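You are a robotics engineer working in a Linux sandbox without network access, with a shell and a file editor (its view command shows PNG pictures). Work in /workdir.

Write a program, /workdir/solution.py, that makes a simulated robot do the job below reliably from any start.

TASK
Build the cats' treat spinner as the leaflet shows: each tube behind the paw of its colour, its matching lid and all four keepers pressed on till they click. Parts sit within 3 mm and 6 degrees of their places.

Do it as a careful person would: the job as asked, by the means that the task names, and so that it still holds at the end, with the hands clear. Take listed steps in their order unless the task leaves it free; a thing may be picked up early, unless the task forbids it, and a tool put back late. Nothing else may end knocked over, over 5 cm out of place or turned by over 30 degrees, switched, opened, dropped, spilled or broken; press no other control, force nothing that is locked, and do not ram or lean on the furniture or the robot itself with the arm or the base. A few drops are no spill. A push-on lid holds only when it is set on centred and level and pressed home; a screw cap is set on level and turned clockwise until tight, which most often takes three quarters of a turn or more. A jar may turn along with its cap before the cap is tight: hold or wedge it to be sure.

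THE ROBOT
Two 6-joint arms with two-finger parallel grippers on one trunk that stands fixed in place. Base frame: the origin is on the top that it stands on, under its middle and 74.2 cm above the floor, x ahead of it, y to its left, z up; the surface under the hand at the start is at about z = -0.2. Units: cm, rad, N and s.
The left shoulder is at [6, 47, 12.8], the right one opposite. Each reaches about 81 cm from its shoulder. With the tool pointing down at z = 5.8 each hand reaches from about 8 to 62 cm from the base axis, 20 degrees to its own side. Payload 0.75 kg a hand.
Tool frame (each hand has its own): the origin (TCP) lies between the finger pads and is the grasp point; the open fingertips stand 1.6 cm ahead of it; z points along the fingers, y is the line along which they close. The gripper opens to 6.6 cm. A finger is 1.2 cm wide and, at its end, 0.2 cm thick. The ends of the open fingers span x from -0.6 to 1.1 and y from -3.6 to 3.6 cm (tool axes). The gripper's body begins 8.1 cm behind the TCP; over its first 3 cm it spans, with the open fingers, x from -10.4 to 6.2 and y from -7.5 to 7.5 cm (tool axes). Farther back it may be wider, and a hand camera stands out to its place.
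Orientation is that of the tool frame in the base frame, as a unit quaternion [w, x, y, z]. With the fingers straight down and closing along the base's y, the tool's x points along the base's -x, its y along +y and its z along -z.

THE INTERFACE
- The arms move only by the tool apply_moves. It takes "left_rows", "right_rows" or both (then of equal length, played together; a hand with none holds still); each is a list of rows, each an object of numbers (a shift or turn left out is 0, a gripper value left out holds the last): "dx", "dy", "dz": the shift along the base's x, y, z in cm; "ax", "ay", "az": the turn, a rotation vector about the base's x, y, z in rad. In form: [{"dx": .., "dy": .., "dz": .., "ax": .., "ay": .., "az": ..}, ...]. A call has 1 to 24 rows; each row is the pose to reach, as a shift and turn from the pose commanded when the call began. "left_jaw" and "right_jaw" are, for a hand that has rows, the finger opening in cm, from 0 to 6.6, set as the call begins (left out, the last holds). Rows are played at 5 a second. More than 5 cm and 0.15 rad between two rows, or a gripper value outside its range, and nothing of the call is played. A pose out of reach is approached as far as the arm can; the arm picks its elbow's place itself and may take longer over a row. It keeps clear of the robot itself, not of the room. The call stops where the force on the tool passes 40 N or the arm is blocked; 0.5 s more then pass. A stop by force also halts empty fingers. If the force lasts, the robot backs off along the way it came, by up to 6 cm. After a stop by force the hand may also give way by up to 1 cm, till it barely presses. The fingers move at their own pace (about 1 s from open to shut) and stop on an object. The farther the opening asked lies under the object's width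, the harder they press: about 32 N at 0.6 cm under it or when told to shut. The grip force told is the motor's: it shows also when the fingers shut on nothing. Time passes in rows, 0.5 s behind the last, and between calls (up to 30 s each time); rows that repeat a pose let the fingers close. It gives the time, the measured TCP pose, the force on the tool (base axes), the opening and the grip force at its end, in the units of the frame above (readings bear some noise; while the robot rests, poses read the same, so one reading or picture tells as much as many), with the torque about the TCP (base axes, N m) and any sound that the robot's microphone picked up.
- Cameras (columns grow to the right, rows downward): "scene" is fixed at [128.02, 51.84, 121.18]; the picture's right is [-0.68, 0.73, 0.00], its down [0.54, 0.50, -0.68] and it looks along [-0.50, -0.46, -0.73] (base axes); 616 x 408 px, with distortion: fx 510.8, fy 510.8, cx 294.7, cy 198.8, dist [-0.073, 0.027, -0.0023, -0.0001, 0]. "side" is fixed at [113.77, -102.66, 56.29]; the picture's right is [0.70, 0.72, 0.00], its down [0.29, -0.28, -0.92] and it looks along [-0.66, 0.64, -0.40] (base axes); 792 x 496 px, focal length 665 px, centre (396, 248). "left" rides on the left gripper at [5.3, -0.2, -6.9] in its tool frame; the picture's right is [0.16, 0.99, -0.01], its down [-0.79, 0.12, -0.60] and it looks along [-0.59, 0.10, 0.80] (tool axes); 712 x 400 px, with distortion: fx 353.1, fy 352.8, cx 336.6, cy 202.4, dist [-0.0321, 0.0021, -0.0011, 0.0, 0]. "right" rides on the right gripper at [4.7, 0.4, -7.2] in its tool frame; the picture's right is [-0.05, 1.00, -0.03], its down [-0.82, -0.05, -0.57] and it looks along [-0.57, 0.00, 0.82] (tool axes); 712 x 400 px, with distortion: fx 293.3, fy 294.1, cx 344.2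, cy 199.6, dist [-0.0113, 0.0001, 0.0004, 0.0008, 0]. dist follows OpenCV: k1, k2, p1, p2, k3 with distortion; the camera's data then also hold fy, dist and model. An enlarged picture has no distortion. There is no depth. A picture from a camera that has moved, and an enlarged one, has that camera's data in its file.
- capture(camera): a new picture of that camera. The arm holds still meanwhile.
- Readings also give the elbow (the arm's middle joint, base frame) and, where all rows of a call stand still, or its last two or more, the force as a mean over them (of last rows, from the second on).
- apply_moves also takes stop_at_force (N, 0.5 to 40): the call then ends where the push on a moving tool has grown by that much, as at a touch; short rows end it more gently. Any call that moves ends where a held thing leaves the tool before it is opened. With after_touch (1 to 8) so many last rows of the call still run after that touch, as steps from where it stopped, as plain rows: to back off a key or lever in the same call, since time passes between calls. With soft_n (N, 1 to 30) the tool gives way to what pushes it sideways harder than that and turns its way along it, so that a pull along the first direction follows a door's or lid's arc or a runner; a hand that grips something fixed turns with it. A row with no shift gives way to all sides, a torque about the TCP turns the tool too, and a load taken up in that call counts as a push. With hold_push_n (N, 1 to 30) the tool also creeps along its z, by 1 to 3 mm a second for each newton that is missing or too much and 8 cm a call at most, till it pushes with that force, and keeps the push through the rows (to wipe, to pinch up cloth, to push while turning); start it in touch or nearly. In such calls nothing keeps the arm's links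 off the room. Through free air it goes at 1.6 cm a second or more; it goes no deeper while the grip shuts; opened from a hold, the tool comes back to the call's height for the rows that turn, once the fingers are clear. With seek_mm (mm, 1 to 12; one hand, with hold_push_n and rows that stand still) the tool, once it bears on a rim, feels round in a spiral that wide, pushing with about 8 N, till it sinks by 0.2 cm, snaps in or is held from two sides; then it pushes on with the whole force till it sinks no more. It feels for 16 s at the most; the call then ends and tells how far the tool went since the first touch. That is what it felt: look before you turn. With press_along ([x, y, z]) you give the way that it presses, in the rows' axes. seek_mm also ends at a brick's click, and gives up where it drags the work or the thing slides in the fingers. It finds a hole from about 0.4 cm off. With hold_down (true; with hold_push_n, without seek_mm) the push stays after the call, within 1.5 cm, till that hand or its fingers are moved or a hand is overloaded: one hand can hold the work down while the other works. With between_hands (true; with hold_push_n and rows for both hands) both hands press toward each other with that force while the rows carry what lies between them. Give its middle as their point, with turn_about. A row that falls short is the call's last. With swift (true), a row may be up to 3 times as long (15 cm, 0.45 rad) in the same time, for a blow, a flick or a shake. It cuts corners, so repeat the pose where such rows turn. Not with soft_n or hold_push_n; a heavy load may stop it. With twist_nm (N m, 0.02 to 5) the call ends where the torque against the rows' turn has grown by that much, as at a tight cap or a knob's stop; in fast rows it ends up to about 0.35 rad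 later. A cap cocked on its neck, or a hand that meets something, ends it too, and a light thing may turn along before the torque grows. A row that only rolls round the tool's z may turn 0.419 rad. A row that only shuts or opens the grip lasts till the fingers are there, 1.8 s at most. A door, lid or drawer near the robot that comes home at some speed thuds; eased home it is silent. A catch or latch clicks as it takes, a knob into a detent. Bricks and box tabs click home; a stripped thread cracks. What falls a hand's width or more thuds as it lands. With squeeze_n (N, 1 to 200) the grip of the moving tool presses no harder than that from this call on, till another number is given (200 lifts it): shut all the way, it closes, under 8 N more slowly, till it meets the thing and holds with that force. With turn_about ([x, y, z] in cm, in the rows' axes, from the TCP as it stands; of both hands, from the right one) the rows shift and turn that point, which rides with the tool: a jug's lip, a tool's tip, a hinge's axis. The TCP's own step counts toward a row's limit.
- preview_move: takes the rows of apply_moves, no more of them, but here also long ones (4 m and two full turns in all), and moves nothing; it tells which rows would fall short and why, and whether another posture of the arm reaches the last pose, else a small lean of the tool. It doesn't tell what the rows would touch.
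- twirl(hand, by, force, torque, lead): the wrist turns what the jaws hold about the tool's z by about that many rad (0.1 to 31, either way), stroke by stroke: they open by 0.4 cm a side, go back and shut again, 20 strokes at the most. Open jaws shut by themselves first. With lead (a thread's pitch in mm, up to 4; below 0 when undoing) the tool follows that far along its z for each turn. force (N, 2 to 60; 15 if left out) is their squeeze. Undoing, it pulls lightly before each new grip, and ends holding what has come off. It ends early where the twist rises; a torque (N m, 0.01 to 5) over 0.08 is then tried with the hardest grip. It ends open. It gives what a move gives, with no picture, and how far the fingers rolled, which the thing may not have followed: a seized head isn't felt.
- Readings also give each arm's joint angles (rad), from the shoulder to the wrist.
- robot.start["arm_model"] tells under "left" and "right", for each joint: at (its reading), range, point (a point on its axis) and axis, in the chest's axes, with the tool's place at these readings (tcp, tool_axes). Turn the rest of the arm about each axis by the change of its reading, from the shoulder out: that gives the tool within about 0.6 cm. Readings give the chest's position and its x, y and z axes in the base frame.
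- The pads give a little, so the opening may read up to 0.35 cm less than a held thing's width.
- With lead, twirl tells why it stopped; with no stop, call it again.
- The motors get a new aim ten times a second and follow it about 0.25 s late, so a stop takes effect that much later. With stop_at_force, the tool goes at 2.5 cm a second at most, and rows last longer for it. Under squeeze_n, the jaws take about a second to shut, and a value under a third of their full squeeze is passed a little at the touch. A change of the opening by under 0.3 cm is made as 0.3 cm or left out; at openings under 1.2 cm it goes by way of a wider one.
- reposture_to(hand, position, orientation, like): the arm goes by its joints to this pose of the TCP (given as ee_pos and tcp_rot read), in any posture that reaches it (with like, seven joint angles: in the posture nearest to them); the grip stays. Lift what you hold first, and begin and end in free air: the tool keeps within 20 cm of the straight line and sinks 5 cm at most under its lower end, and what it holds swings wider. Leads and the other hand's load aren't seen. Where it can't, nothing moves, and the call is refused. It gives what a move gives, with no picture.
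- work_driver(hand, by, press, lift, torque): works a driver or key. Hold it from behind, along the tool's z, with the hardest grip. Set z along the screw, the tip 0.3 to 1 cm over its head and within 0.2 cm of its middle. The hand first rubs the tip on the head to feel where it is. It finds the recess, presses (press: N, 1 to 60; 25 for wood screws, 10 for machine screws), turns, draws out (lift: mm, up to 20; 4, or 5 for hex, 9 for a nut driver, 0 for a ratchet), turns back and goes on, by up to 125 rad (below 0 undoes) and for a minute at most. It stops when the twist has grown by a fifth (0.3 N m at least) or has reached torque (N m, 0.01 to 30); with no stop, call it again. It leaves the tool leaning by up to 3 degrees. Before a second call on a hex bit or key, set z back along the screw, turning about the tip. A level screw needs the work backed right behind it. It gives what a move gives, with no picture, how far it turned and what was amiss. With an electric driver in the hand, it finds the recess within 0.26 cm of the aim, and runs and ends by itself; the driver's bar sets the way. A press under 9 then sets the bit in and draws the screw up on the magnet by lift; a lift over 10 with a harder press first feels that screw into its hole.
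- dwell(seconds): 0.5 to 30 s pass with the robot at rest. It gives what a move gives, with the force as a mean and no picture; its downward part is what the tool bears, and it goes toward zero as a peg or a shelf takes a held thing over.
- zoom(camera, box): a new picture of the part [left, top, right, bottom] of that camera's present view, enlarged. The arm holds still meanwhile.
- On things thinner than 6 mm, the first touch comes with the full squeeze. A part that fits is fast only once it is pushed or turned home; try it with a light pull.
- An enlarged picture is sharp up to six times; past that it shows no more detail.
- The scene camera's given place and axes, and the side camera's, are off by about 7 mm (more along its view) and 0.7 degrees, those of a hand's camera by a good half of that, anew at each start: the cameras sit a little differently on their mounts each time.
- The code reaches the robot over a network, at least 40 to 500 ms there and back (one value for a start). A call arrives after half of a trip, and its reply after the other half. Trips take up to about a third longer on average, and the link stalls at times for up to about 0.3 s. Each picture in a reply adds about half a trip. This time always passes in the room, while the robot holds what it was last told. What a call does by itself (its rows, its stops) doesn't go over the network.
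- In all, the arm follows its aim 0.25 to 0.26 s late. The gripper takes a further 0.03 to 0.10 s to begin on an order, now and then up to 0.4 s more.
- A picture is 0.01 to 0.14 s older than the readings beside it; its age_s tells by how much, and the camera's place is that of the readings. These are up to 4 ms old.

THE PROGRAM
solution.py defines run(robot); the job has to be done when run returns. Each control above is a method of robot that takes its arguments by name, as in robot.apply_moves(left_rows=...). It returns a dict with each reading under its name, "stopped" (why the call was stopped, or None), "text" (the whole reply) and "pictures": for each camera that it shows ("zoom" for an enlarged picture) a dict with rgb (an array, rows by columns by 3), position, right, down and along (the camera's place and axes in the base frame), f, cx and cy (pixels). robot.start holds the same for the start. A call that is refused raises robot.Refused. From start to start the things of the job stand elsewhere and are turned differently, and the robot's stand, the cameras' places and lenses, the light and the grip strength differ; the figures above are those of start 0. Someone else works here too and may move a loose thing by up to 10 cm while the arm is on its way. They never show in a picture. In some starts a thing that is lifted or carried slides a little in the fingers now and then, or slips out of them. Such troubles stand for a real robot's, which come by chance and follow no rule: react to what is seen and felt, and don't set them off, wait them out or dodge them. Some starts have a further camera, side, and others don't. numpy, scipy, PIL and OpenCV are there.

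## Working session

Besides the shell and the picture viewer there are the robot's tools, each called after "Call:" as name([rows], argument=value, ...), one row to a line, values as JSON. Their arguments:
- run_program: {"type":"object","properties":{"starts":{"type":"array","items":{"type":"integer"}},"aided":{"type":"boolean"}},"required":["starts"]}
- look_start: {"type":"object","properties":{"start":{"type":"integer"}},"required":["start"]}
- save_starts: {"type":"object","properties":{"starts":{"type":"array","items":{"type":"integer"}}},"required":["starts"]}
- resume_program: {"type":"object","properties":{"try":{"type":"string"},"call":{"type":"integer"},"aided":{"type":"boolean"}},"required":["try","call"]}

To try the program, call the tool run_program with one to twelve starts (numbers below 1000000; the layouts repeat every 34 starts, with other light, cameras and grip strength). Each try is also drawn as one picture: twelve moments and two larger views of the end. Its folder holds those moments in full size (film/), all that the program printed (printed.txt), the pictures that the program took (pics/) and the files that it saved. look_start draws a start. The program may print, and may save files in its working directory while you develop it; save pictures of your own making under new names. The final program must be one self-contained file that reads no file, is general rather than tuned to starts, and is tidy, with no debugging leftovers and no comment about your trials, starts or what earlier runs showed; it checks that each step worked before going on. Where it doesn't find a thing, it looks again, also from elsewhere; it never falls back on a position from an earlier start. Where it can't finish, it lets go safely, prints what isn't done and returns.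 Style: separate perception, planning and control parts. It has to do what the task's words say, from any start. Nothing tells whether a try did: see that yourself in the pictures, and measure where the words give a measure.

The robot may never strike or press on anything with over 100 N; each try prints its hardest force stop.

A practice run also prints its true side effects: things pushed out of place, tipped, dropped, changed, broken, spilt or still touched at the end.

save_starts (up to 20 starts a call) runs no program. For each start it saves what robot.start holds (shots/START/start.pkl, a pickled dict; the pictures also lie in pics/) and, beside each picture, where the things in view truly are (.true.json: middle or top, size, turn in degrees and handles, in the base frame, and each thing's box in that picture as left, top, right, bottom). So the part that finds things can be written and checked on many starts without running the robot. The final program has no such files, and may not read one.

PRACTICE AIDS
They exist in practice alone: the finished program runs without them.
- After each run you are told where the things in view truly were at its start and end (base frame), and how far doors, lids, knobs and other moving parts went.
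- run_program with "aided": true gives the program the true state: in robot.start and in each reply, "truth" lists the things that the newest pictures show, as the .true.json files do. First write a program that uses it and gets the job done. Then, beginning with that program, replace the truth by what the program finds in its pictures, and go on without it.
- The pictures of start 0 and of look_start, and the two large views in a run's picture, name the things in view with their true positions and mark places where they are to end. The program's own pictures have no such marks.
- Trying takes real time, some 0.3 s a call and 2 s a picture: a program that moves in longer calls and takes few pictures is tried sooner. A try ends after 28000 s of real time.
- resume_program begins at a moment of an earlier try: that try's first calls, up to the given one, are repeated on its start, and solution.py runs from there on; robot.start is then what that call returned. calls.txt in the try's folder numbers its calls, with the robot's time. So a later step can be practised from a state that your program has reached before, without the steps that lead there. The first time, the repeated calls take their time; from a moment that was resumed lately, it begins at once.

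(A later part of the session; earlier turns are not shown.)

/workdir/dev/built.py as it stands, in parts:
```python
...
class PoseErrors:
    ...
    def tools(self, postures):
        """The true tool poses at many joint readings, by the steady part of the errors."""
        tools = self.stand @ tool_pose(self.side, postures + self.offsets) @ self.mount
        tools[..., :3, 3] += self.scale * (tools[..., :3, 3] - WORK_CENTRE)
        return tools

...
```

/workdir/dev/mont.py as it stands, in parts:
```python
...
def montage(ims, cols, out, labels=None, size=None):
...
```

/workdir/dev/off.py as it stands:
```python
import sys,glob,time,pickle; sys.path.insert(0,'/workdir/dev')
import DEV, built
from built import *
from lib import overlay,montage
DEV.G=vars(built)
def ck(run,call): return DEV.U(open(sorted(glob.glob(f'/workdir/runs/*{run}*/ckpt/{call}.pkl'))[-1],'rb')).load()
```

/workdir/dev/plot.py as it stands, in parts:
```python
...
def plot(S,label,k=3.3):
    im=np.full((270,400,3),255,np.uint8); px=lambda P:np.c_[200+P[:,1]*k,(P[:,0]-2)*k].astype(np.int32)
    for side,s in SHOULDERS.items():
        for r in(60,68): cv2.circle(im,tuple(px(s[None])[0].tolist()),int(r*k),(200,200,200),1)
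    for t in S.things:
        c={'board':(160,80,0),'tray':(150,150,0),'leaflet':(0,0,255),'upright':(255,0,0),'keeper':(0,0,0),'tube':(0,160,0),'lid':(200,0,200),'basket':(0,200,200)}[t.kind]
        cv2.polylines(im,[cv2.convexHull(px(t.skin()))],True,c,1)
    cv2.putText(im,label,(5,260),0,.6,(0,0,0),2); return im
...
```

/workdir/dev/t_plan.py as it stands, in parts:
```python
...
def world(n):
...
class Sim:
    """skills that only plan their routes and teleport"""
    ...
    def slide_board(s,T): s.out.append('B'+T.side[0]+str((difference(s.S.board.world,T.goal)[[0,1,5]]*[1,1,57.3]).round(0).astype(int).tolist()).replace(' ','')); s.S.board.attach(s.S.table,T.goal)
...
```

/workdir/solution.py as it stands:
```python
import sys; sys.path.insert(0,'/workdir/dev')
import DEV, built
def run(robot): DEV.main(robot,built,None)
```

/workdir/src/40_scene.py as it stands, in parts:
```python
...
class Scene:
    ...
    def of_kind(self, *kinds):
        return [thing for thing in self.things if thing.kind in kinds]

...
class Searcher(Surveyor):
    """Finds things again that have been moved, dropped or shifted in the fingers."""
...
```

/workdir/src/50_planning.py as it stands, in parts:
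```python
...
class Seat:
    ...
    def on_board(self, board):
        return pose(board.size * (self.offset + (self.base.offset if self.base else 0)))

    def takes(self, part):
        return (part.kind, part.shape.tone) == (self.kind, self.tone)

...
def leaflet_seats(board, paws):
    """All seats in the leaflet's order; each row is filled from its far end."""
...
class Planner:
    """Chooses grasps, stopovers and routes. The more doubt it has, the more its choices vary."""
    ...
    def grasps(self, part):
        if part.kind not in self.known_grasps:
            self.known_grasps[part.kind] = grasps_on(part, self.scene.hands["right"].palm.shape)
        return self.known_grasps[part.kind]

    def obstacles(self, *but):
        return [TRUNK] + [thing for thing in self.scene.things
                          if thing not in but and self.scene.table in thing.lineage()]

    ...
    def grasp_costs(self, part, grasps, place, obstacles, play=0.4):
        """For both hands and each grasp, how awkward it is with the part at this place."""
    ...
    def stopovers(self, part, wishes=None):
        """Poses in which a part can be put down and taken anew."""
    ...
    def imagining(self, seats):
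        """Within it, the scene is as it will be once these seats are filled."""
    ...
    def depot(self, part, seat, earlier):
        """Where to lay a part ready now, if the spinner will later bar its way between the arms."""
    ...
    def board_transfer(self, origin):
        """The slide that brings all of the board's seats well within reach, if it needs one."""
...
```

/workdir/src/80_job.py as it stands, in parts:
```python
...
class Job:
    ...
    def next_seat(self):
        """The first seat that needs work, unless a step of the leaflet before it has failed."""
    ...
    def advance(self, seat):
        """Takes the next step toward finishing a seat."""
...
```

```bash
cd /workdir; cat src/30_vision*; cat dev/DEV.py dev/build.py dev/sum dev/log dev/x dev/plot.py
```

```text
# ======================================================================================
# Perception: pictures, edges, searching and fitting
# ======================================================================================

def hue_saturation_value(rgb):
    hsv = cv2.cvtColor(np.asarray(rgb, np.float32).reshape(1, -1, 3) / 255, cv2.COLOR_RGB2HSV)
    return np.moveaxis(hsv.reshape(np.shape(rgb)), -1, 0)


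def tone_match(rgb, tone):
    """How well colours fit a tone, from 0 to 1."""
    hue, saturation, value = hue_saturation_value(rgb)
    if tone == "any":
        return np.ones_like(hue)
    if tone == "dark":
        return ramp(saturation * value, 0.16, 0.09) * ramp(value, 0.75, 0.55)
    if tone == "pale":
        return ramp(saturation, 0.4, 0.22) * ramp(value, 0.15, 0.3)
    middle, width, least = HUES[tone]
    return (ramp(np.abs(wrap(hue - middle, 360)), width + 7, width)
            * ramp(saturation, least - 0.15, least))


class View:
    """A picture without distortion, its camera's frame and the robot's bodies that block it."""

    def __init__(self, picture, frame, blinds):
        self.frame, self.blinds = frame, blinds
        self.focal = np.array([picture["f"], picture.get("fy", picture["f"])])
        self.middle = np.array([picture["cx"], picture["cy"]]) - 0.5
        self.rgb = cv2.GaussianBlur(picture["rgb"].astype(np.float32), (0, 0), 0.9)
        self.extent = np.array(self.rgb.shape[1::-1])
        light = np.log(self.rgb + 50)
        self.slopes = [cv2.Scharr(light, -1, 1 - k, k, scale=1 / 32) for k in (0, 1)]
        self.grain = float(np.median(length(self.slopes[0][::3, ::3])))
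        self.maps = {}

    @property
    def world(self):
        return self.frame.world

    def project(self, points):
        seen = carry(inverse(self.world), points)
        depth = seen[..., 2]
        return self.middle + self.focal * seen[..., :2] / np.maximum(depth, 0.5)[..., None], depth

    def shows(self, points, border=3):
        pixels, depth = self.project(points)
        inside = np.all((pixels > border) & (pixels < self.extent - 1 - border), axis=-1)
        return inside & (depth > 2)

    def colours(self, points):
        return sample(self.rgb, self.project(points)[0][None])[0]

    def strength(self, across, along):
        """From the colour slopes across and along a line, how much of an edge it is (0 to 1)."""
        edge = np.maximum(length(across) - 1.5 * length(along), 0) ** 2
        return edge / (edge + (0.01 + 2 * self.grain) ** 2)

    def edge_map(self, direction, reach):
        """Where there is an edge with this normal, in twelfths of pi, within reach pixels."""
        if direction not in self.maps:
            c, s = np.float32([np.cos(direction * np.pi / 12), np.sin(direction * np.pi / 12)])
            dx, dy = self.slopes
            self.maps[direction] = self.strength(c * dx + s * dy, c * dy - s * dx)
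        if (direction, reach) not in self.maps:
            disc = cv2.getStructuringElement(cv2.MORPH_ELLIPSE, (reach | 1, reach | 1))
            spread = cv2.GaussianBlur(cv2.dilate(self.maps[direction], disc), (0, 0), 0.4 * reach)
            self.maps[direction, reach] = spread - 0.5 * cv2.blur(spread, (8 * reach + 9,) * 2)
        return self.maps[direction, reach]

    def tone_map(self, tone):
        if tone not in self.maps:
            self.maps[tone] = (0.1 + 0.9 * tone_match(self.rgb, tone)).astype(np.float32)
        return self.maps[tone]


def sample(image, pixels):
    return cv2.remap(image, pixels.astype(np.float32), None, cv2.INTER_LINEAR,
                     borderMode=cv2.BORDER_REPLICATE)


class Trace:
    """The pieces of a body's edges that a view should show, and what it shows near them."""

    def __init__(self, view, body, screens, clip=True):
        self.view, self.body = view, body
        camera, world, pieces = view.world, body.world, body.shape.pieces
        points = carry(world, body.size * pieces[:, :3])
        along, first, second = (pieces[:, k:k + 3] @ world[:3, :3].T for k in (3, 6, 9))
        radius, size = body.size * pieces[:, 12], body.size * pieces[:, 13]
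        to_eye = camera[:3, 3] - points
        square = to_eye - along * dots(to_eye, along)[:, None]
        facing = np.array([dots(first, unit(square)), dots(second, unit(square))])
        crease = facing.min(axis=0) > 0
        side = np.cross(along, unit(square))
        side *= np.where(dots(side, first + second) < 0, -1, 1)[:, None]
        near = np.minimum(radius / length(square), 0.9)[:, None]
        graze = side * np.sqrt(1 - near ** 2) + unit(square) * near
        points = points + radius[:, None] * np.where(crease[:, None], unit(first + second), graze)
        keep = np.where(crease, (radius < 0.12) & (facing.min(axis=0) > 0.12),
                        facing.max(axis=0) > 0.05) & (length(square) > 0.25 * length(to_eye))
        if clip:
            keep &= view.shows(points)
        for screen in [*screens, *view.blinds]:
            if keep.any():
                keep[keep] = ~screen.hides(points[keep], camera[:3, 3])
        self.index = np.flatnonzero(keep)
        self.points, self.crease, self.side = points[keep], crease[keep], side[keep]
        self.tones = pieces[keep, 15].astype(int)
        self.pixels, depth = view.project(self.points)
        run = view.project(self.points + 0.01 * along[keep])[0] - self.pixels
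        out = view.project(self.points + 0.01 * self.side)[0] - self.pixels
        self.along = unit(run)
        self.normal = self.along[:, ::-1] * (1, -1)
        self.normal *= np.where(dots(self.normal, out) < 0, -1, 1)[:, None]
        self.span = 100 * length(run) * size[keep]
        self.zoom = view.focal[0] / depth
        self.weight = pieces[keep, 14] * np.where(self.crease, 0.6, 1) * ramp(self.span, 0, 2)
        self.noise = np.hypot(0.5, self.zoom * (0.015 + 0.5 * self.crease * radius[keep]))
        slope = np.c_[self.normal * view.focal, -dots(self.normal, self.pixels - view.middle)]
        self.slope = slope @ camera[:3, :3].T / depth[:, None]

    def __len__(self):
        return len(self.points)

    def jacobian(self, frame):
        """How the pieces move across their edges, in pixels, as the frame is nudged."""
        sign = (frame in self.body.lineage()) - (frame in self.view.frame.lineage())
        if not sign and frame is not self.body:
            return np.zeros((len(self), 7))
        world = frame.world
        lever = self.points - world[:3, 3]
        return np.c_[sign * self.slope @ world[:3, :3],
                     sign * np.cross(lever, self.slope) @ world[:3, :3],
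                     (frame is self.body) * dots(lever, self.slope)]

    def scan(self, reach):
        """Finds the edges across each piece: their strengths and offsets, pixel by pixel."""
        view, steps = self.view, np.arange(-reach - 3, reach + 4)
        lines = self.pixels[:, None] + steps[:, None] * self.normal[:, None]
        stride = (np.clip(self.span, 3, 16)[:, None] * self.along)[:, None]
        taps = [lines + share * stride for share in (-0.4, -0.2, 0, 0.2, 0.4)]
        dx, dy = (np.mean([sample(slope, tap) for tap in taps], axis=0) for slope in view.slopes)
        nx, ny = self.normal.T[:, :, None, None]
        height = length(nx * dx + ny * dy)
        before, here, after = height[:, 2:-4], height[:, 3:-3], height[:, 4:-2]
        peak = (here > before) & (here >= after)
        vertex = 0.5 * (before - after) / np.minimum(before + after - 2 * here, -1e-9)
        self.offsets = steps[3:-3] + np.where(peak, vertex, 0)
        strongest = cv2.dilate(height, np.ones((1, 7)))[:, 3:-3]
        strength = view.strength(nx * dx + ny * dy, nx * dy - ny * dx)[:, 3:-3]
        self.peaks = peak * strength * ramp(here / (strongest + 1e-9), 0.15, 0.6)
        colours = sample(view.rgb, lines)
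        for tone in np.unique(self.tones):
            rows = self.tones == tone
            match = tone_match(colours[rows], TONES[tone])
            self.peaks[rows] *= 0.1 + 0.9 * match[:, :-6]
        self.reach = reach
        return self

    def support(self):
        """For each piece, how well an edge of the picture lies on it (0 to 1)."""
        return np.max(self.peaks * np.exp(-(self.offsets / (3 * self.noise[:, None])) ** 2), axis=1)


def trace_all(views, bodies, screens):
    traces = (Trace(view, body, screens) for view in views for body in bodies)
    return [trace for trace in traces if len(trace)]


def support(views, body, screens):
    """The share of a body's visible edges that the views bear out, and their summed weight."""
    traces = [trace.scan(6) for trace in trace_all(views, [body], screens)]
    seen = sum(trace.weight.sum() for trace in traces)
    return sum(trace.weight @ trace.support() for trace in traces) / max(seen, 1e-6), seen


def align(views, bodies, screens, frame, tries=1500):
    """Searches at random, within what is believed of a frame, for where its edges match."""
    traces = [trace for trace in trace_all(views, bodies, screens) if trace.jacobian(frame).any()]
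    if not traces:
        return
    root, start = np.linalg.cholesky(frame.cov), frame.offset()
    jacobian = np.vstack([trace.jacobian(frame) for trace in traces])
    spread = length(jacobian @ root)
    reach = int(np.clip(3.5 * spread.max(), 6, 150))
    peaks = np.vstack([trace.scan(reach).peaks for trace in traces])
    weight = np.concatenate([trace.weight for trace in traces])
    groups = np.repeat(np.arange(len(traces)), [len(trace) for trace in traces])
    chosen = slice(None, None, 1 + len(peaks) // 500)
    peaks, weight, groups, jacobian, spread = (
        values[chosen] for values in (peaks, weight, groups, jacobian, spread))
    weight *= min(1, 60 / weight.sum())
    random = np.random.default_rng(0)
    swarm = np.r_[[np.linalg.solve(root, start)], 1.2 * random.standard_normal((2 * tries, 7))]
    rows = np.arange(len(peaks)) * peaks.shape[1]
    for heat in (0.35, 0.25, 0.17, 0.11, 0.07, 0.04):
        merit = np.zeros(peaks.shape, np.float32)
        for group in np.unique(groups):
            blur = max(1.2, 0.8 * heat * np.median(spread[groups == group]))
            near = gaussian_filter1d(peaks[groups == group], blur, mode="constant") * 2.5 * blur
            merit[groups == group] = np.log(0.2 + np.minimum(near, 1))
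        moves = ((swarm @ root.T - start) @ jacobian.T + reach + 0.5).astype(int)
        scores = merit.ravel()[rows + np.clip(moves, 0, 2 * reach)] @ weight
        best = swarm[np.argsort(0.5 * dots(swarm, swarm) - scores)[:tries // 40]]
        brood = np.repeat(best, 40, axis=0)
        scatter = heat * random.uniform(0.2, 1.5, (len(brood), 1))
        swarm = np.r_[best, brood + scatter * random.standard_normal(brood.shape)]
    frame.nudge(root @ best[0] - start)


def refine(views, bodies, screens, frames, widths=(4.0, 2.0, 1.2)):
    """Adjusts the frames together, by robust least squares, so that the edges meet."""
    prior = np.zeros((7 * len(frames),) * 2)
    for k, frame in enumerate(frames):
        prior[7 * k:7 * k + 7, 7 * k:7 * k + 7] = np.linalg.inv(frame.cov)
    stiffness = prior
    for width in widths:
        traces = [trace.scan(int(4 * width + 2)) for trace in trace_all(views, bodies, screens)]
        if not traces:
            break
        jacobian = np.vstack([np.hstack([t.jacobian(frame) for frame in frames]) for t in traces])
        peaks, offsets, noise, weight = (
            np.concatenate([getattr(trace, name) for trace in traces])
            for name in ("peaks", "offsets", "noise", "weight"))
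        start = np.concatenate([frame.offset() for frame in frames])
        step, rows = np.zeros(len(start)), np.arange(len(peaks))
        for narrowing in (1.3, 1.0, 0.8, 0.7):
            miss = (offsets - (jacobian @ step)[:, None]) / (width * narrowing * noise[:, None])
            pull = peaks / (1 + 0.5 * miss ** 2) ** 2
            best = pull.argmax(axis=1)
            weighted = jacobian.T * (0.3 * weight * pull[rows, best] / noise ** 2)
            stiffness = prior + weighted @ jacobian
            step = np.linalg.solve(stiffness, weighted @ offsets[rows, best] - prior @ start)
        for frame, part in zip(frames, step.reshape(-1, 7)):
            frame.nudge(part)
    cov = np.linalg.inv(stiffness)
    for k, frame in enumerate(frames):
        frame.fitted_cov = cov[7 * k:7 * k + 7, 7 * k:7 * k + 7]


def sweep(views, body, poses, reach, step, count):
    """Slides a body in each of the poses over a level square; gives the best (score, pose)."""
    cells = 2 * int(reach / step) + 1
    level = body.parent.world[:3, :3]
    across = step * level[:, :2]
    corner = -(cells // 2) * across.sum(axis=1)
    flags = cv2.INTER_NEAREST | cv2.WARP_INVERSE_MAP
    scores = np.zeros((len(poses), cells, cells), np.float32)
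    for score, local in zip(scores, poses):
        body.local, total = local, 1e-6
        for view in views:
            trace, camera = Trace(view, body, [body], clip=False), view.world
            lens = np.c_[np.r_[np.diag(view.focal), [[0, 0]]], np.r_[view.middle, 1]]
            lens = lens @ camera[:3, :3].T
            slack = max(2, round(1.2 * step * view.focal[0] / view.project(body.place)[1]))
            directions = np.round(heading(trace.normal.T) * 12 / np.pi).astype(int) % 12
            for k in range(0, len(trace), 1 + len(trace) // 70):
                on_edge = trace.points[k] + corner - camera[:3, 3]
                within = on_edge - trace.side[k] * (1.5 + 0.6 * slack) / trace.zoom[k]
                edge, tone = (
                    cv2.warpPerspective(image, lens @ np.c_[across, point], (cells, cells),
                                        flags=flags)
                    for image, point in ((view.edge_map(directions[k], slack), on_edge),
                                         (view.tone_map(TONES[trace.tones[k]]), within)))
                score += trace.weight[k] * edge * tone
                total += trace.weight[k]
        score /= total
    best = scores.max(axis=0)
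    rows, columns = np.nonzero(best >= cv2.dilate(best, np.ones((5, 5))))
    found = []
    for k in np.argsort(-best[rows, columns])[:count]:
        row, column = rows[k], columns[k]
        shift = step * np.array([column - cells // 2, row - cells // 2, 0])
        found.append((best[row, column], shifted(poses[scores[:, row, column].argmax()], shift)))
    return found
import numpy as np, cv2, sys, os, time, pickle, traceback, glob
cv2.setNumThreads(1); np.set_printoptions(precision=2,suppress=True,linewidth=200)
G=None; quiet=False; count=0; verbose=False; truth=None; T0=time.time(); simt=0; calls=0; robot=None
N={'spinner board':'board','slotted upright':'upright','treat tube':'tube','black keeper':'keeper','tube lid':'lid'}
def note(*a):
    if not quiet: print(*[round(float(x),2) if isinstance(x,(float,np.floating)) else x for x in a])
def extra(r):
    return ' | '.join(l for l in r['text'].split('\n') if not l.startswith(('t:','left_','right_','chest','left joints allow','right joints allow')))
def called(drive,control,args):
    global truth,simt
    r=drive.reply; truth=r.get('truth',truth); simt=r['t']; e=extra(r)
    if e or verbose: note('   >',calls,r['t'],control,{k:(len(v) if 'rows' in k else v) for k,v in args.items() if k not in('position','orientation','like')},drive.hand.reading[:3,3],'F',r[drive.side+'_force'],'w',drive.hand.width,e)
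def true(scene,body):
    if not truth: return ''
    tb=[t for t in truth if t['name']=='spinner board']; c=[t for t in truth if N.get(t['name'])==body.kind]
    if not tb or not c: return ''
    tb=tb[0]; off=scene.board.centre-tb['centre']; t=min(c,key=lambda t:np.linalg.norm(body.centre-off-t['centre']))
    return f"TRUE err {body.centre-off-t['centre']} tilt {t['tilt']} foot,top {(np.array(t['foot_top_z'])-tb['foot_top_z'][0])/tb['size'][0]*27}"
def miss(scene,hand,goal):
    e=G['to_twist'](G['inverse'](goal.world)@hand.held.world)
    note('  part-goal',e[:3],e[3:]*57,'grip',G['to_twist'](G['pose'](-G['PAD'])@hand.grip.local)*[1,1,1,57,57,57],'base lean',G['lean'](goal.world)*57,true(scene,hand.held))
def looked(scene,hand,views,loose,shares,weights):
    global count
    from lib import overlay,montage
    count+=1; bodies=scene.landmarks+([hand.held] if hand.held else [])
    focus=[b for b in loose if hasattr(b,'shape')]+([hand.held] if hand.held else [])
    note(f'  look {count} c{calls} t={simt:.0f} own {shares@weights/max(weights.sum(),1e-6):.2f}/{weights.sum():.0f} tool',hand.tool.offset()[:3],*[f"{b.kind} {np.array([G['support']([v],b,scene.things)[0] for v in views])}"+(f" moved {np.linalg.norm(b.offset()[:3]):.2f}" if np.linalg.norm(b.offset()[:3])>.1 else '') for b in focus])
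    os.makedirs('look',exist_ok=True)
    montage([overlay(G,v,bodies,scene.things) for v in views],3,f'look/{count:03d}.jpg')
def drawn(scene,views,name):
    global count
    from lib import overlay,montage
    count+=1; os.makedirs('look',exist_ok=True); note('  drawn',count,name)
    montage([overlay(G,v,scene.things,scene.things) for v in views],3,f'look/{count:03d}.jpg')
class Proxy:
    def __init__(s,r): s._r=r; s.start=r.start; s.Refused=r.Refused
    def __getattr__(s,n):
        f=getattr(s._r,n)
        def g(**k):
            global calls,truth
            calls+=1; r=f(**k); truth=r.get('truth',truth); return r
        return g
class P(pickle.Pickler):
    def persistent_id(s,o): return 'robot' if o is robot else None
class U(pickle.Unpickler):
    def persistent_load(s,i): return robot
job0=None
def checkpoint(job):
    global job0; job0=job
    if robot is None: return
    os.makedirs('ckpt',exist_ok=True); P(open(f'ckpt/{calls}.pkl','wb')).dump(job); note(f'== ckpt {calls} t={simt:.0f} real {time.time()-T0:.0f}')
def main(r,built,resume=None,hook=None):
    global G,robot,calls
    G=vars(built); robot=Proxy(r); out=sys.stdout; sys.stdout=open('log.txt','w',1)
    try:
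        if resume:
            calls=resume[1]; job=U(open(sorted(glob.glob(f'/workdir/runs/*{resume[0]}*/ckpt/{calls}.pkl'))[-1],'rb')).load()
            if hook: hook(job)
            else: job.work(); job.finish()
        elif hook: hook(robot)
        else: built.run(robot)
    except Exception: print(traceback.format_exc(limit=-2)); job0 and checkpoint(job0)
    note(f'END calls {calls} real {time.time()-T0:.0f} cpu {time.process_time():.0f}')
"""build.py dev [run call] | final"""
import glob,sys,re
src='\n\n'.join(open(f).read() for f in sorted(glob.glob('/workdir/src/*.py')))
open('/workdir/dev/built.py','w').write(src.replace('import cv2\n','import cv2, DEV\n',1))
if sys.argv[1]=='final':
    open('/workdir/solution.py','w').write(''.join(l for l in src.splitlines(True) if not l.lstrip().startswith('DEV.')))
elif sys.argv[1]=='dev':
    res=(sys.argv[2],int(sys.argv[3])) if sys.argv[3:] else None
    open('/workdir/solution.py','w').write(f"import sys; sys.path.insert(0,'/workdir/dev')\nimport DEV, built\ndef run(robot): DEV.main(robot,built,{res})\n")
#!/usr/bin/env python3
"""sum RUN : one short account for each start of a run"""
import sys,glob,re
run=sys.argv[1] if sys.argv[1:] else sorted(glob.glob('/workdir/runs/*'))[-1].split('/')[-1][:3]
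for d in sorted(glob.glob(f'/workdir/runs/{run}*')):
    out=[]; look=ck=0
    for l in open(d+'/log.txt'):
        l=re.sub(r'(?<![0-9])0\.','.',re.sub(r' +',' ',l.strip())).replace('[ ','[').replace(' ]',']'); w=l.split()
        if not w: continue
        if w[0] in('look','drawn'): look=w[1]
        elif w[0]=='==': ck=w[2]
        elif w[0]=='GRIP': out.append(f"{w[1][0]}{w[3][0].upper()}{float(w[5]):.0f}"+('' if w[-1]=='True' else '>'))
        elif w[0]=='press': out[-1]+=f"p{w[1]}"+('' if w[2]=='True' else 'NO')
        elif w[0]=='BLOCKED': out[-1]+=f'!B{look}'
        elif w[0]=='WIDE': out[-1]+=f'!W{int(look)+1}'
        elif w[0]=='size': out.append(f's={w[1]}'+l.split('lacking')[1].replace(' []',''))
        elif w[0] in('Trouble:','Not','WEED','GONE','FOUND','UNSEATED','held','follow','END','refused','LEAN','SWUNG') or 'Error' in w[0] or 'built.' in w[0]: out.append(f'\n   [c{ck} l{look}] {l[:150]}\n  ' if w[0]!='END' else l)
        elif w[0]=='>' and 'snap' not in l and int(w[1])>3 and not l.endswith(' N'): out.append(f"<{w[1]}:{l.split(' w ')[1][:70]}>")
    t=re.sub(r'\n +\n','\n',' '.join(out)); t=re.sub(r'np.float64\((.?\...)\d*\)',r'\1',t); print(d.split('/')[-1],t if len(t)<1500 else t[:1200]+' ..... '+t[-300:])
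#!/bin/bash
# log [run_start glob|-k] [exclude regex]
cd /workdir; if [[ "$1" =~ ^- ]]; then R=$(ls -dtr runs/*|tail ${1:--1}|head -1); else R=$(ls -d runs/*$1|tail -1); fi
echo $R; grep -Ev "^adopt|settle${2:+|$2}" $R/log.txt | sed -E 's/ +/ /g; s/\[ /[/g; s/ \]/]/g; s/([^0-9])0\./\1./g' | cut -c1-${W:-200}
#!/bin/bash
# run a snippet from stdin with off imported
cd /workdir/dev; (echo "from off import *"; cat) > _x$$.py; python3 _x$$.py "$@"; rm _x$$.py
from t_plan import *
def plot(S,label,k=3.3):
    im=np.full((270,400,3),255,np.uint8); px=lambda P:np.c_[200+P[:,1]*k,(P[:,0]-2)*k].astype(np.int32)
    for side,s in SHOULDERS.items():
        for r in(60,68): cv2.circle(im,tuple(px(s[None])[0].tolist()),int(r*k),(200,200,200),1)
    for t in S.things:
        c={'board':(160,80,0),'tray':(150,150,0),'leaflet':(0,0,255),'upright':(255,0,0),'keeper':(0,0,0),'tube':(0,160,0),'lid':(200,0,200),'basket':(0,200,200)}[t.kind]
        cv2.polylines(im,[cv2.convexHull(px(t.skin()))],True,c,1)
    cv2.putText(im,label,(5,260),0,.6,(0,0,0),2); return im
if __name__=='__main__': montage([plot(world(int(n)),n) for n in sys.argv[1:]],4,'../view/a.png')
```

```bash
cd /workdir/dev; ls ../data/v*.pkl | wc -l; python3 plot.py 0 3 5 8 13 16 22 29 15 19 23 30
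```

```text
34
```

View /workdir/view/a.png

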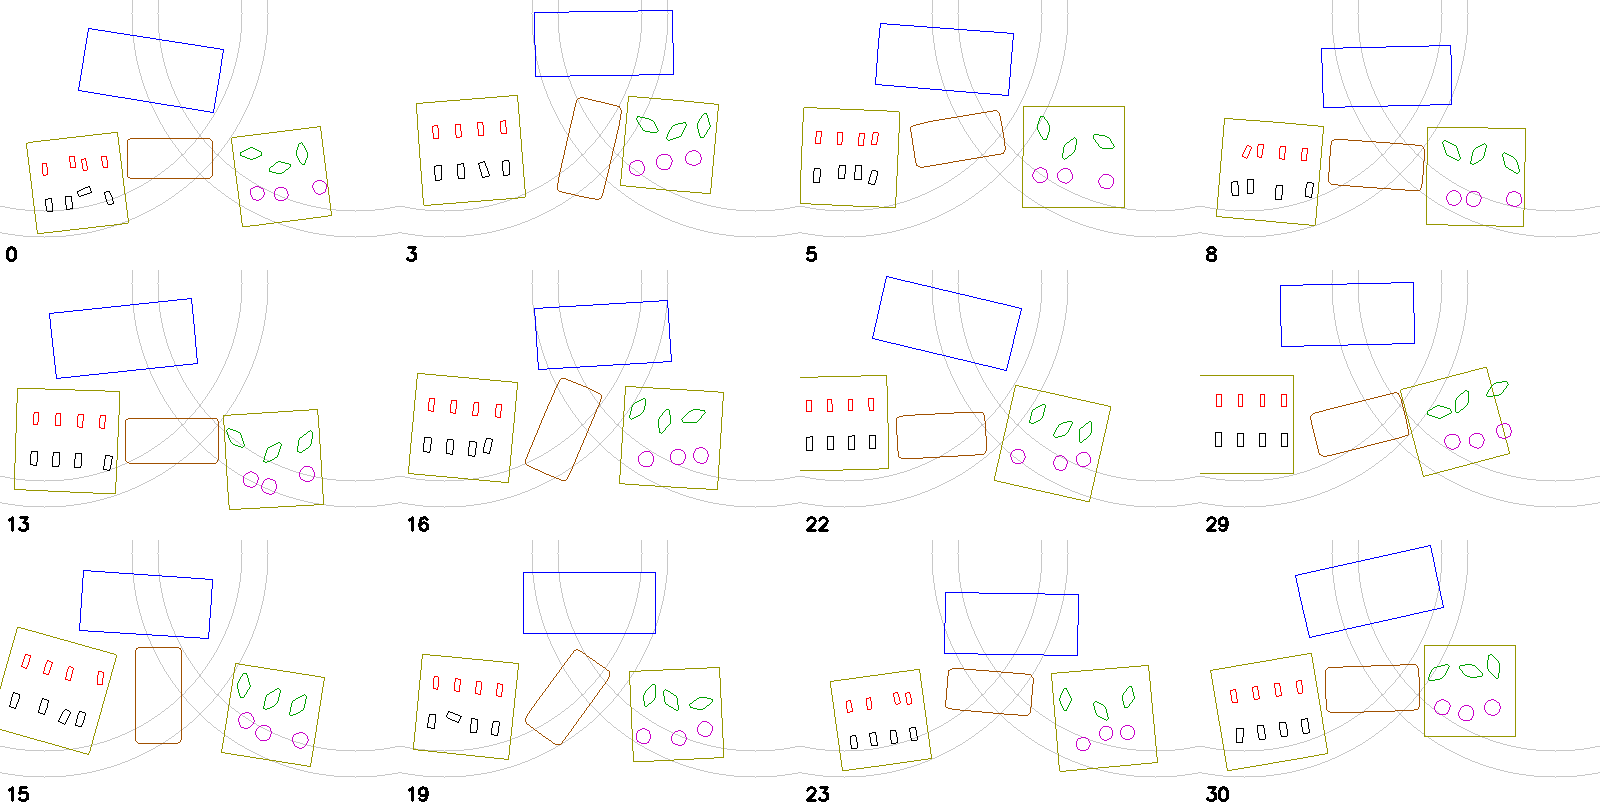

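View /workdir/start0/pics/000_scene.png

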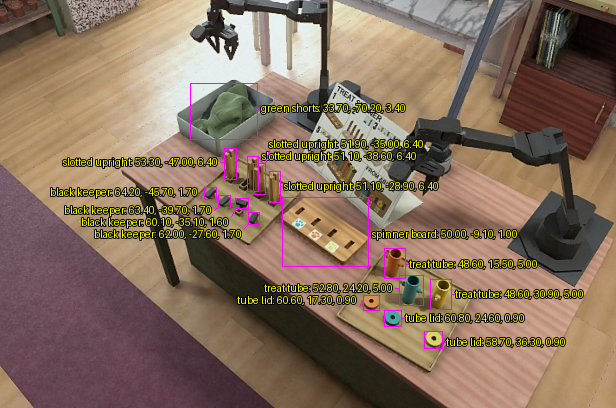

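```bash
cd /workdir/dev; cat > t_dbg.py <<'E'
from t_plan import *
n=int(sys.argv[1]); S=world(n); DEV.quiet=False
J=Job.__new__(Job); P=Planner(S); K=Sim(S,P); t0=time.time(); seats=leaflet_seats(S.board,COLOURS)
vars(J).update(scene=S,planner=P,skills=K,searcher=Searcher(S),seats=seats,errands=[x for x in seats if x.kind in BEARABLE],board_origin=S.board.world,slides_left=3,fumbles=0)
for k in range(int(sys.argv[2])):
    seat=J.next_seat(); seat.steps+=1; t0=time.time(); J.advance(seat); print('--',seat.kind,seat.tone,K.out[-1:],seat.depot is not None and seat.depot[:3,3],[p.place for p in S.of_kind(seat.kind) if seat.takes(p)][0],f'{time.time()-t0:.0f}s')
    if not J.errands: break
E
(python3 t_dbg.py 3 14 | grep -v route > /tmp/a.txt &  python3 t_dbg.py 0 24 | grep -v route > /tmp/b.txt; wait); cat /tmp/a.txt /tmp/b.txt | cut -c1-150
```

```text
board stays 11.7
board plan 4.76 [ -7.5   -4.5  -35.81]
-- tube yellow ['Br[-8,-4,-36]'] False [41.8  23.2   7.36] 1s
board stays 4.03
board plan 4.03 False
-- tube yellow ['Br[-8,-4,-36]'] False [41.8  23.2   7.36] 1s
plan tube take [ 0. inf] put [1.23 0.03] direct 3.98
-- tube yellow ['Br[-8,-4,-36]'] False [41.8  23.2   7.36] 7s
plan tube take [0.   0.78] put [0.17 0.04] direct 0.41
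-- tube orange ['Br[-8,-4,-36]'] False [39.8  14.3   7.36] 1s
plan tube take [ 0. inf] put [0.06 0.03] direct 0.12
-- tube teal ['Br[-8,-4,-36]'] False [40.   31.4   7.36] 1s
plan lid take [0.04  inf] put [3.71 0.05] direct 4.68
depot 0.9 [ 39.   -14.     2.49]
plan lid take [0.04  inf] put [0.84 0.23] direct 1.27
-- lid yellow ['lL42'] [ 39.   -14.     2.49] [51.1  19.5   3.22] 5s
plan lid take [ 0. inf] put [0.84 0.23] direct 0.84
-- lid yellow ['lL42'] [ 39.   -14.     2.49] [ 39.   -14.     2.49] 1s
-- lid yellow ['lL42'] [ 39.   -14.     2.49] [ 39.   -14.     2.49] 0s
plan lid take [0.05  inf] put [0.14 0.04] direct 0.33
-- lid orange ['lL42'] False [52.9  11.3   0.27] 0s
plan lid take [0.04  inf] put [0.06 0.03] direct 0.17
-- lid teal ['lL42'] False [49.9  28.4   0.27] 0s
board stays 5.94
board plan 4.48 [-4.5   0.    8.95]
-- tube yellow ['Br[-4,0,9]'] False [48.6  30.9   6.56] 1s
board stays 3.43
board plan 3.43 False
-- tube yellow ['Br[-4,0,9]'] False [48.6  30.9   6.56] 1s
plan tube take [ 0. inf] put [0.14 0.35] direct 0.32
-- tube yellow ['Br[-4,0,9]'] False [48.6  30.9   6.56] 1s
plan tube take [ 0. inf] put [0.68 0.15] direct 1.16
-- tube orange ['Br[-4,0,9]'] False [48.6  15.5   6.56] 1s
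plan tube take [ 0. inf] put [ inf 0.07] direct inf
depot 0.0 [ 37.   -36.     6.06]
plan tube take [ 0. inf] put [inf  0.] direct inf
-- tube teal ['tL>'] [ 37.   -36.     6.06] [52.8  24.2  11.66] 29s
plan tube take [ 0. inf] put [inf  0.] direct inf
-- tube teal ['tL>'] [ 37.   -36.     6.06] [41.   -5.    8.52] 6s
plan tube take [0.14 0.06] put [inf  0.] direct 0.12
-- tube teal ['tR'] [ 37.   -36.     6.06] [41.   -5.   13.62] 1s
plan tube take [inf  0.] put [inf  0.] direct 0.06
-- tube teal ['tR'] [ 37.   -36.     6.06] [ 37.   -36.     6.06] 1s
-- tube teal ['tR'] [ 37.   -36.     6.06] [ 37.   -36.     6.06] 0s
plan lid take [0.17  inf] put [0.15 0.43] direct 0.5
-- lid yellow ['tR'] False [58.7 36.3  0.3] 0s
plan lid take [0.2 inf] put [0.45 0.14] direct 0.91
-- lid orange ['tR'] False [60.6 17.3  0.3] 0s
plan lid take [0.15  inf] put [ inf 0.12] direct inf
depot 0.6 [ 37.  -25.   -0.2]
plan lid take [0.15  inf] put [inf 0.3] direct inf
-- lid teal ['lL>:3'] [ 37.  -25.   -0.2] [60.8  24.6   3.25] 4s
plan lid take [ 0. inf] put [inf 0.3] direct inf
-- lid teal ['lL>:3'] [ 37.  -25.   -0.2] [41.   -5.    2.27] 1s
plan lid take [0.36 0.55] put [inf 0.3] direct 1.38
-- lid teal ['lR'] [ 37.  -25.   -0.2] [41.   -5.    5.22] 1s
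plan lid take [inf  0.] put [inf 0.3] direct 0.63
-- lid teal ['lR'] [ 37.  -25.   -0.2] [ 37.  -25.   -0.2] 1s
-- lid teal ['lR'] [ 37.  -25.   -0.2] [ 37.  -25.   -0.2] 0s
```

```bash
cd /workdir/dev; sed -i 's/^    if not J.errands: break//' t_dbg.py; (timeout 280 python3 t_dbg.py 22 60 2>&1| grep -v route > /tmp/a.txt &  timeout 280 python3 t_dbg.py 0 60 2>&1| grep -v route > /tmp/b.txt; wait); tail -n 22 /tmp/a.txt /tmp/b.txt | cut -c1-150
```

```text
==> /tmp/a.txt <==
-- tube orange ['tL42'] False [ 40.1  -11.7   10.63] 1s
plan tube take [ inf 0.06] put [ inf 0.05] direct 0.15
-- tube teal ['tR'] [ 54.   -26.     5.83] [ 54.   -26.    10.93] 2s
plan tube take [inf  0.] put [ inf 0.05] direct 0.09
-- tube teal ['tR'] [ 54.   -26.     5.83] [ 40.46 -18.61  10.63] 1s
plan keeper take [ inf 0.05] put [0.11  inf] direct inf
Traceback (most recent call last):
  File "/workdir/dev/t_dbg.py", line 6, in <module>
    seat=J.next_seat(); seat.steps+=1; t0=time.time(); J.advance(seat); print('--',seat.kind,seat.tone,K.out[-1:],seat.depot is not None and seat.depo
                                                       ~~~~~~~~~^^^^^^
  File "/workdir/dev/built.py", line 2383, in advance
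    self.fill(seat)
    ~~~~~~~~~^^^^^^
  File "/workdir/dev/built.py", line 2334, in fill
    scene, skills, transfer = self.scene, self.skills, self.choose(seat)
                                                       ~~~~~~~~~~~^^^^^^
  File "/workdir/dev/built.py", line 2330, in choose
    return self.planner.next_transfer(parts, place if direct else None)
           ~~~~~~~~~~~~~~~~~~~~~~~~~~^^^^^^^^^^^^^^^^^^^^^^^^^^^^^^^^^^
  File "/workdir/dev/built.py", line 1734, in next_transfer
    raise Trouble(f"no hand can bring the {part.kind} to its place")
built.Trouble: no hand can bring the keeper to its place

==> /tmp/b.txt <==
-- tube orange ['tL42'] False [45.5  -9.1  10.67] 2s
plan tube take [inf  0.] put [ inf 0.07] direct 0.12
-- tube teal ['tR'] [ 37.   -36.     6.06] [ 37.   -36.    11.16] 2s
plan tube take [inf  0.] put [ inf 0.07] direct 0.07
-- tube teal ['tR'] [ 37.   -36.     6.06] [ 46.54 -15.66  10.67] 1s
plan keeper take [inf  0.] put [0.11 2.96] direct inf
Traceback (most recent call last):
  File "/workdir/dev/t_dbg.py", line 6, in <module>
    seat=J.next_seat(); seat.steps+=1; t0=time.time(); J.advance(seat); print('--',seat.kind,seat.tone,K.out[-1:],seat.depot is not None and seat.depo
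                                                       ~~~~~~~~~^^^^^^
  File "/workdir/dev/built.py", line 2383, in advance
    self.fill(seat)
    ~~~~~~~~~^^^^^^
  File "/workdir/dev/built.py", line 2334, in fill
    scene, skills, transfer = self.scene, self.skills, self.choose(seat)
                                                       ~~~~~~~~~~~^^^^^^
  File "/workdir/dev/built.py", line 2330, in choose
    return self.planner.next_transfer(parts, place if direct else None)
           ~~~~~~~~~~~~~~~~~~~~~~~~~~^^^^^^^^^^^^^^^^^^^^^^^^^^^^^^^^^^
  File "/workdir/dev/built.py", line 1734, in next_transfer
    raise Trouble(f"no hand can bring the {part.kind} to its place")
built.Trouble: no hand can bring the keeper to its place
```

```bash
cd /workdir/dev; cat > t_dbg2.py <<'E'
from t_plan import *; from plot import plot
ims=[]
for n in (0,22):
    S=world(n); P=Planner(S); K=Sim(S,P); K.slide_board(P.board_transfer(S.board.world)); print(K.out)
    seats=leaflet_seats(S.board,COLOURS)
    with P.imagining(seats[:7]):
        ims.append(plot(S,str(n)))
        part=S.of_kind('keeper')[0]; G=P.grasps(part); goal=S.board.world@seats[7].on_board(S.board); print(goal[:3,3])
        for name,obs in (('all',P.obstacles(part)),('noleaf',P.obstacles(part,*S.of_kind('leaflet'))),('none',[])):
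            c=P.grasp_costs(part,G,goal,obs)[1].ravel(); k=np.argsort(c)[:4]; print(name,c[k],np.arccos(-G.tools[k,2,2])/DEG,G.widths[k])
        pl=P.stopovers(part); print([(p[:2,3].tolist(),P.grasp_costs(part,G,p,P.obstacles(part)).min(axis=(1,2)).round(1).tolist()) for p in pl[::2]])
montage(ims,2,'../view/a.png')
E
python3 t_dbg2.py
```

```text
['Br[-4,0,9]']
[43.94  0.73 12.94]
all [2.96 3.34  inf  inf] [42. 50.  0. 12.] [1.9  1.9  3.98 3.98]
noleaf [0.26 0.36 0.76 0.96] [33. 42. 33. 33.] [3.98 3.98 3.98 1.9 ]
none [0.22 0.32 0.33 0.47] [33. 33. 42. 42.] [3.98 1.9  3.98 1.9 ]
[([27.0, 12.0], [0.4, inf]), ([27.0, 12.0], [0.3, inf]), ([32.0, 10.0], [0.3, inf]), ([32.0, 10.0], [0.2, inf]), ([37.0, 10.0], [0.0, inf]), ([37.0, 10.0], [0.0, inf]), ([31.0, 15.0], [0.0, inf]), ([31.0, 15.0], [0.1, inf]), ([27.0, 18.0], [0.0, inf]), ([27.0, 18.0], [0.0, inf]), ([36.0, 15.0], [0.0, inf]), ([36.0, 15.0], [0.0, inf]), ([57.0, 0.0], [inf, inf]), ([57.0, 0.0], [2.4, inf]), ([41.0, 7.0], [0.2, inf]), ([41.0, 7.0], [0.1, inf])]
['Br[-12,6,0]']
[39.56 -1.33 13.01]
all [inf inf inf inf] [ 0. 12. 24. 33.] [4.15 4.15 4.15 4.15]
noleaf [0.11 0.2  0.37 0.47] [24. 33. 42. 12.] [4.15 4.15 4.15 4.15]
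none [0.08 0.17 0.24 0.32] [24. 33. 24. 42.] [4.15 4.15 1.98 4.15]
[([28.0, 8.0], [0.6, inf]), ([28.0, 8.0], [0.5, inf]), ([27.0, 13.0], [0.1, inf]), ([27.0, 13.0], [0.1, inf]), ([33.0, 6.0], [0.0, inf]), ([33.0, 6.0], [0.0, inf]), ([32.0, 11.0], [0.0, inf]), ([32.0, 11.0], [0.0, inf]), ([31.0, 16.0], [0.0, inf]), ([31.0, 16.0], [0.0, inf]), ([27.0, 19.0], [0.0, inf]), ([27.0, 19.0], [0.0, inf]), ([44.0, 9.0], [0.0, inf]), ([44.0, 9.0], [0.0, inf]), ([52.0, -4.0], [1.2, inf]), ([52.0, -4.0], [1.1, inf])]
```

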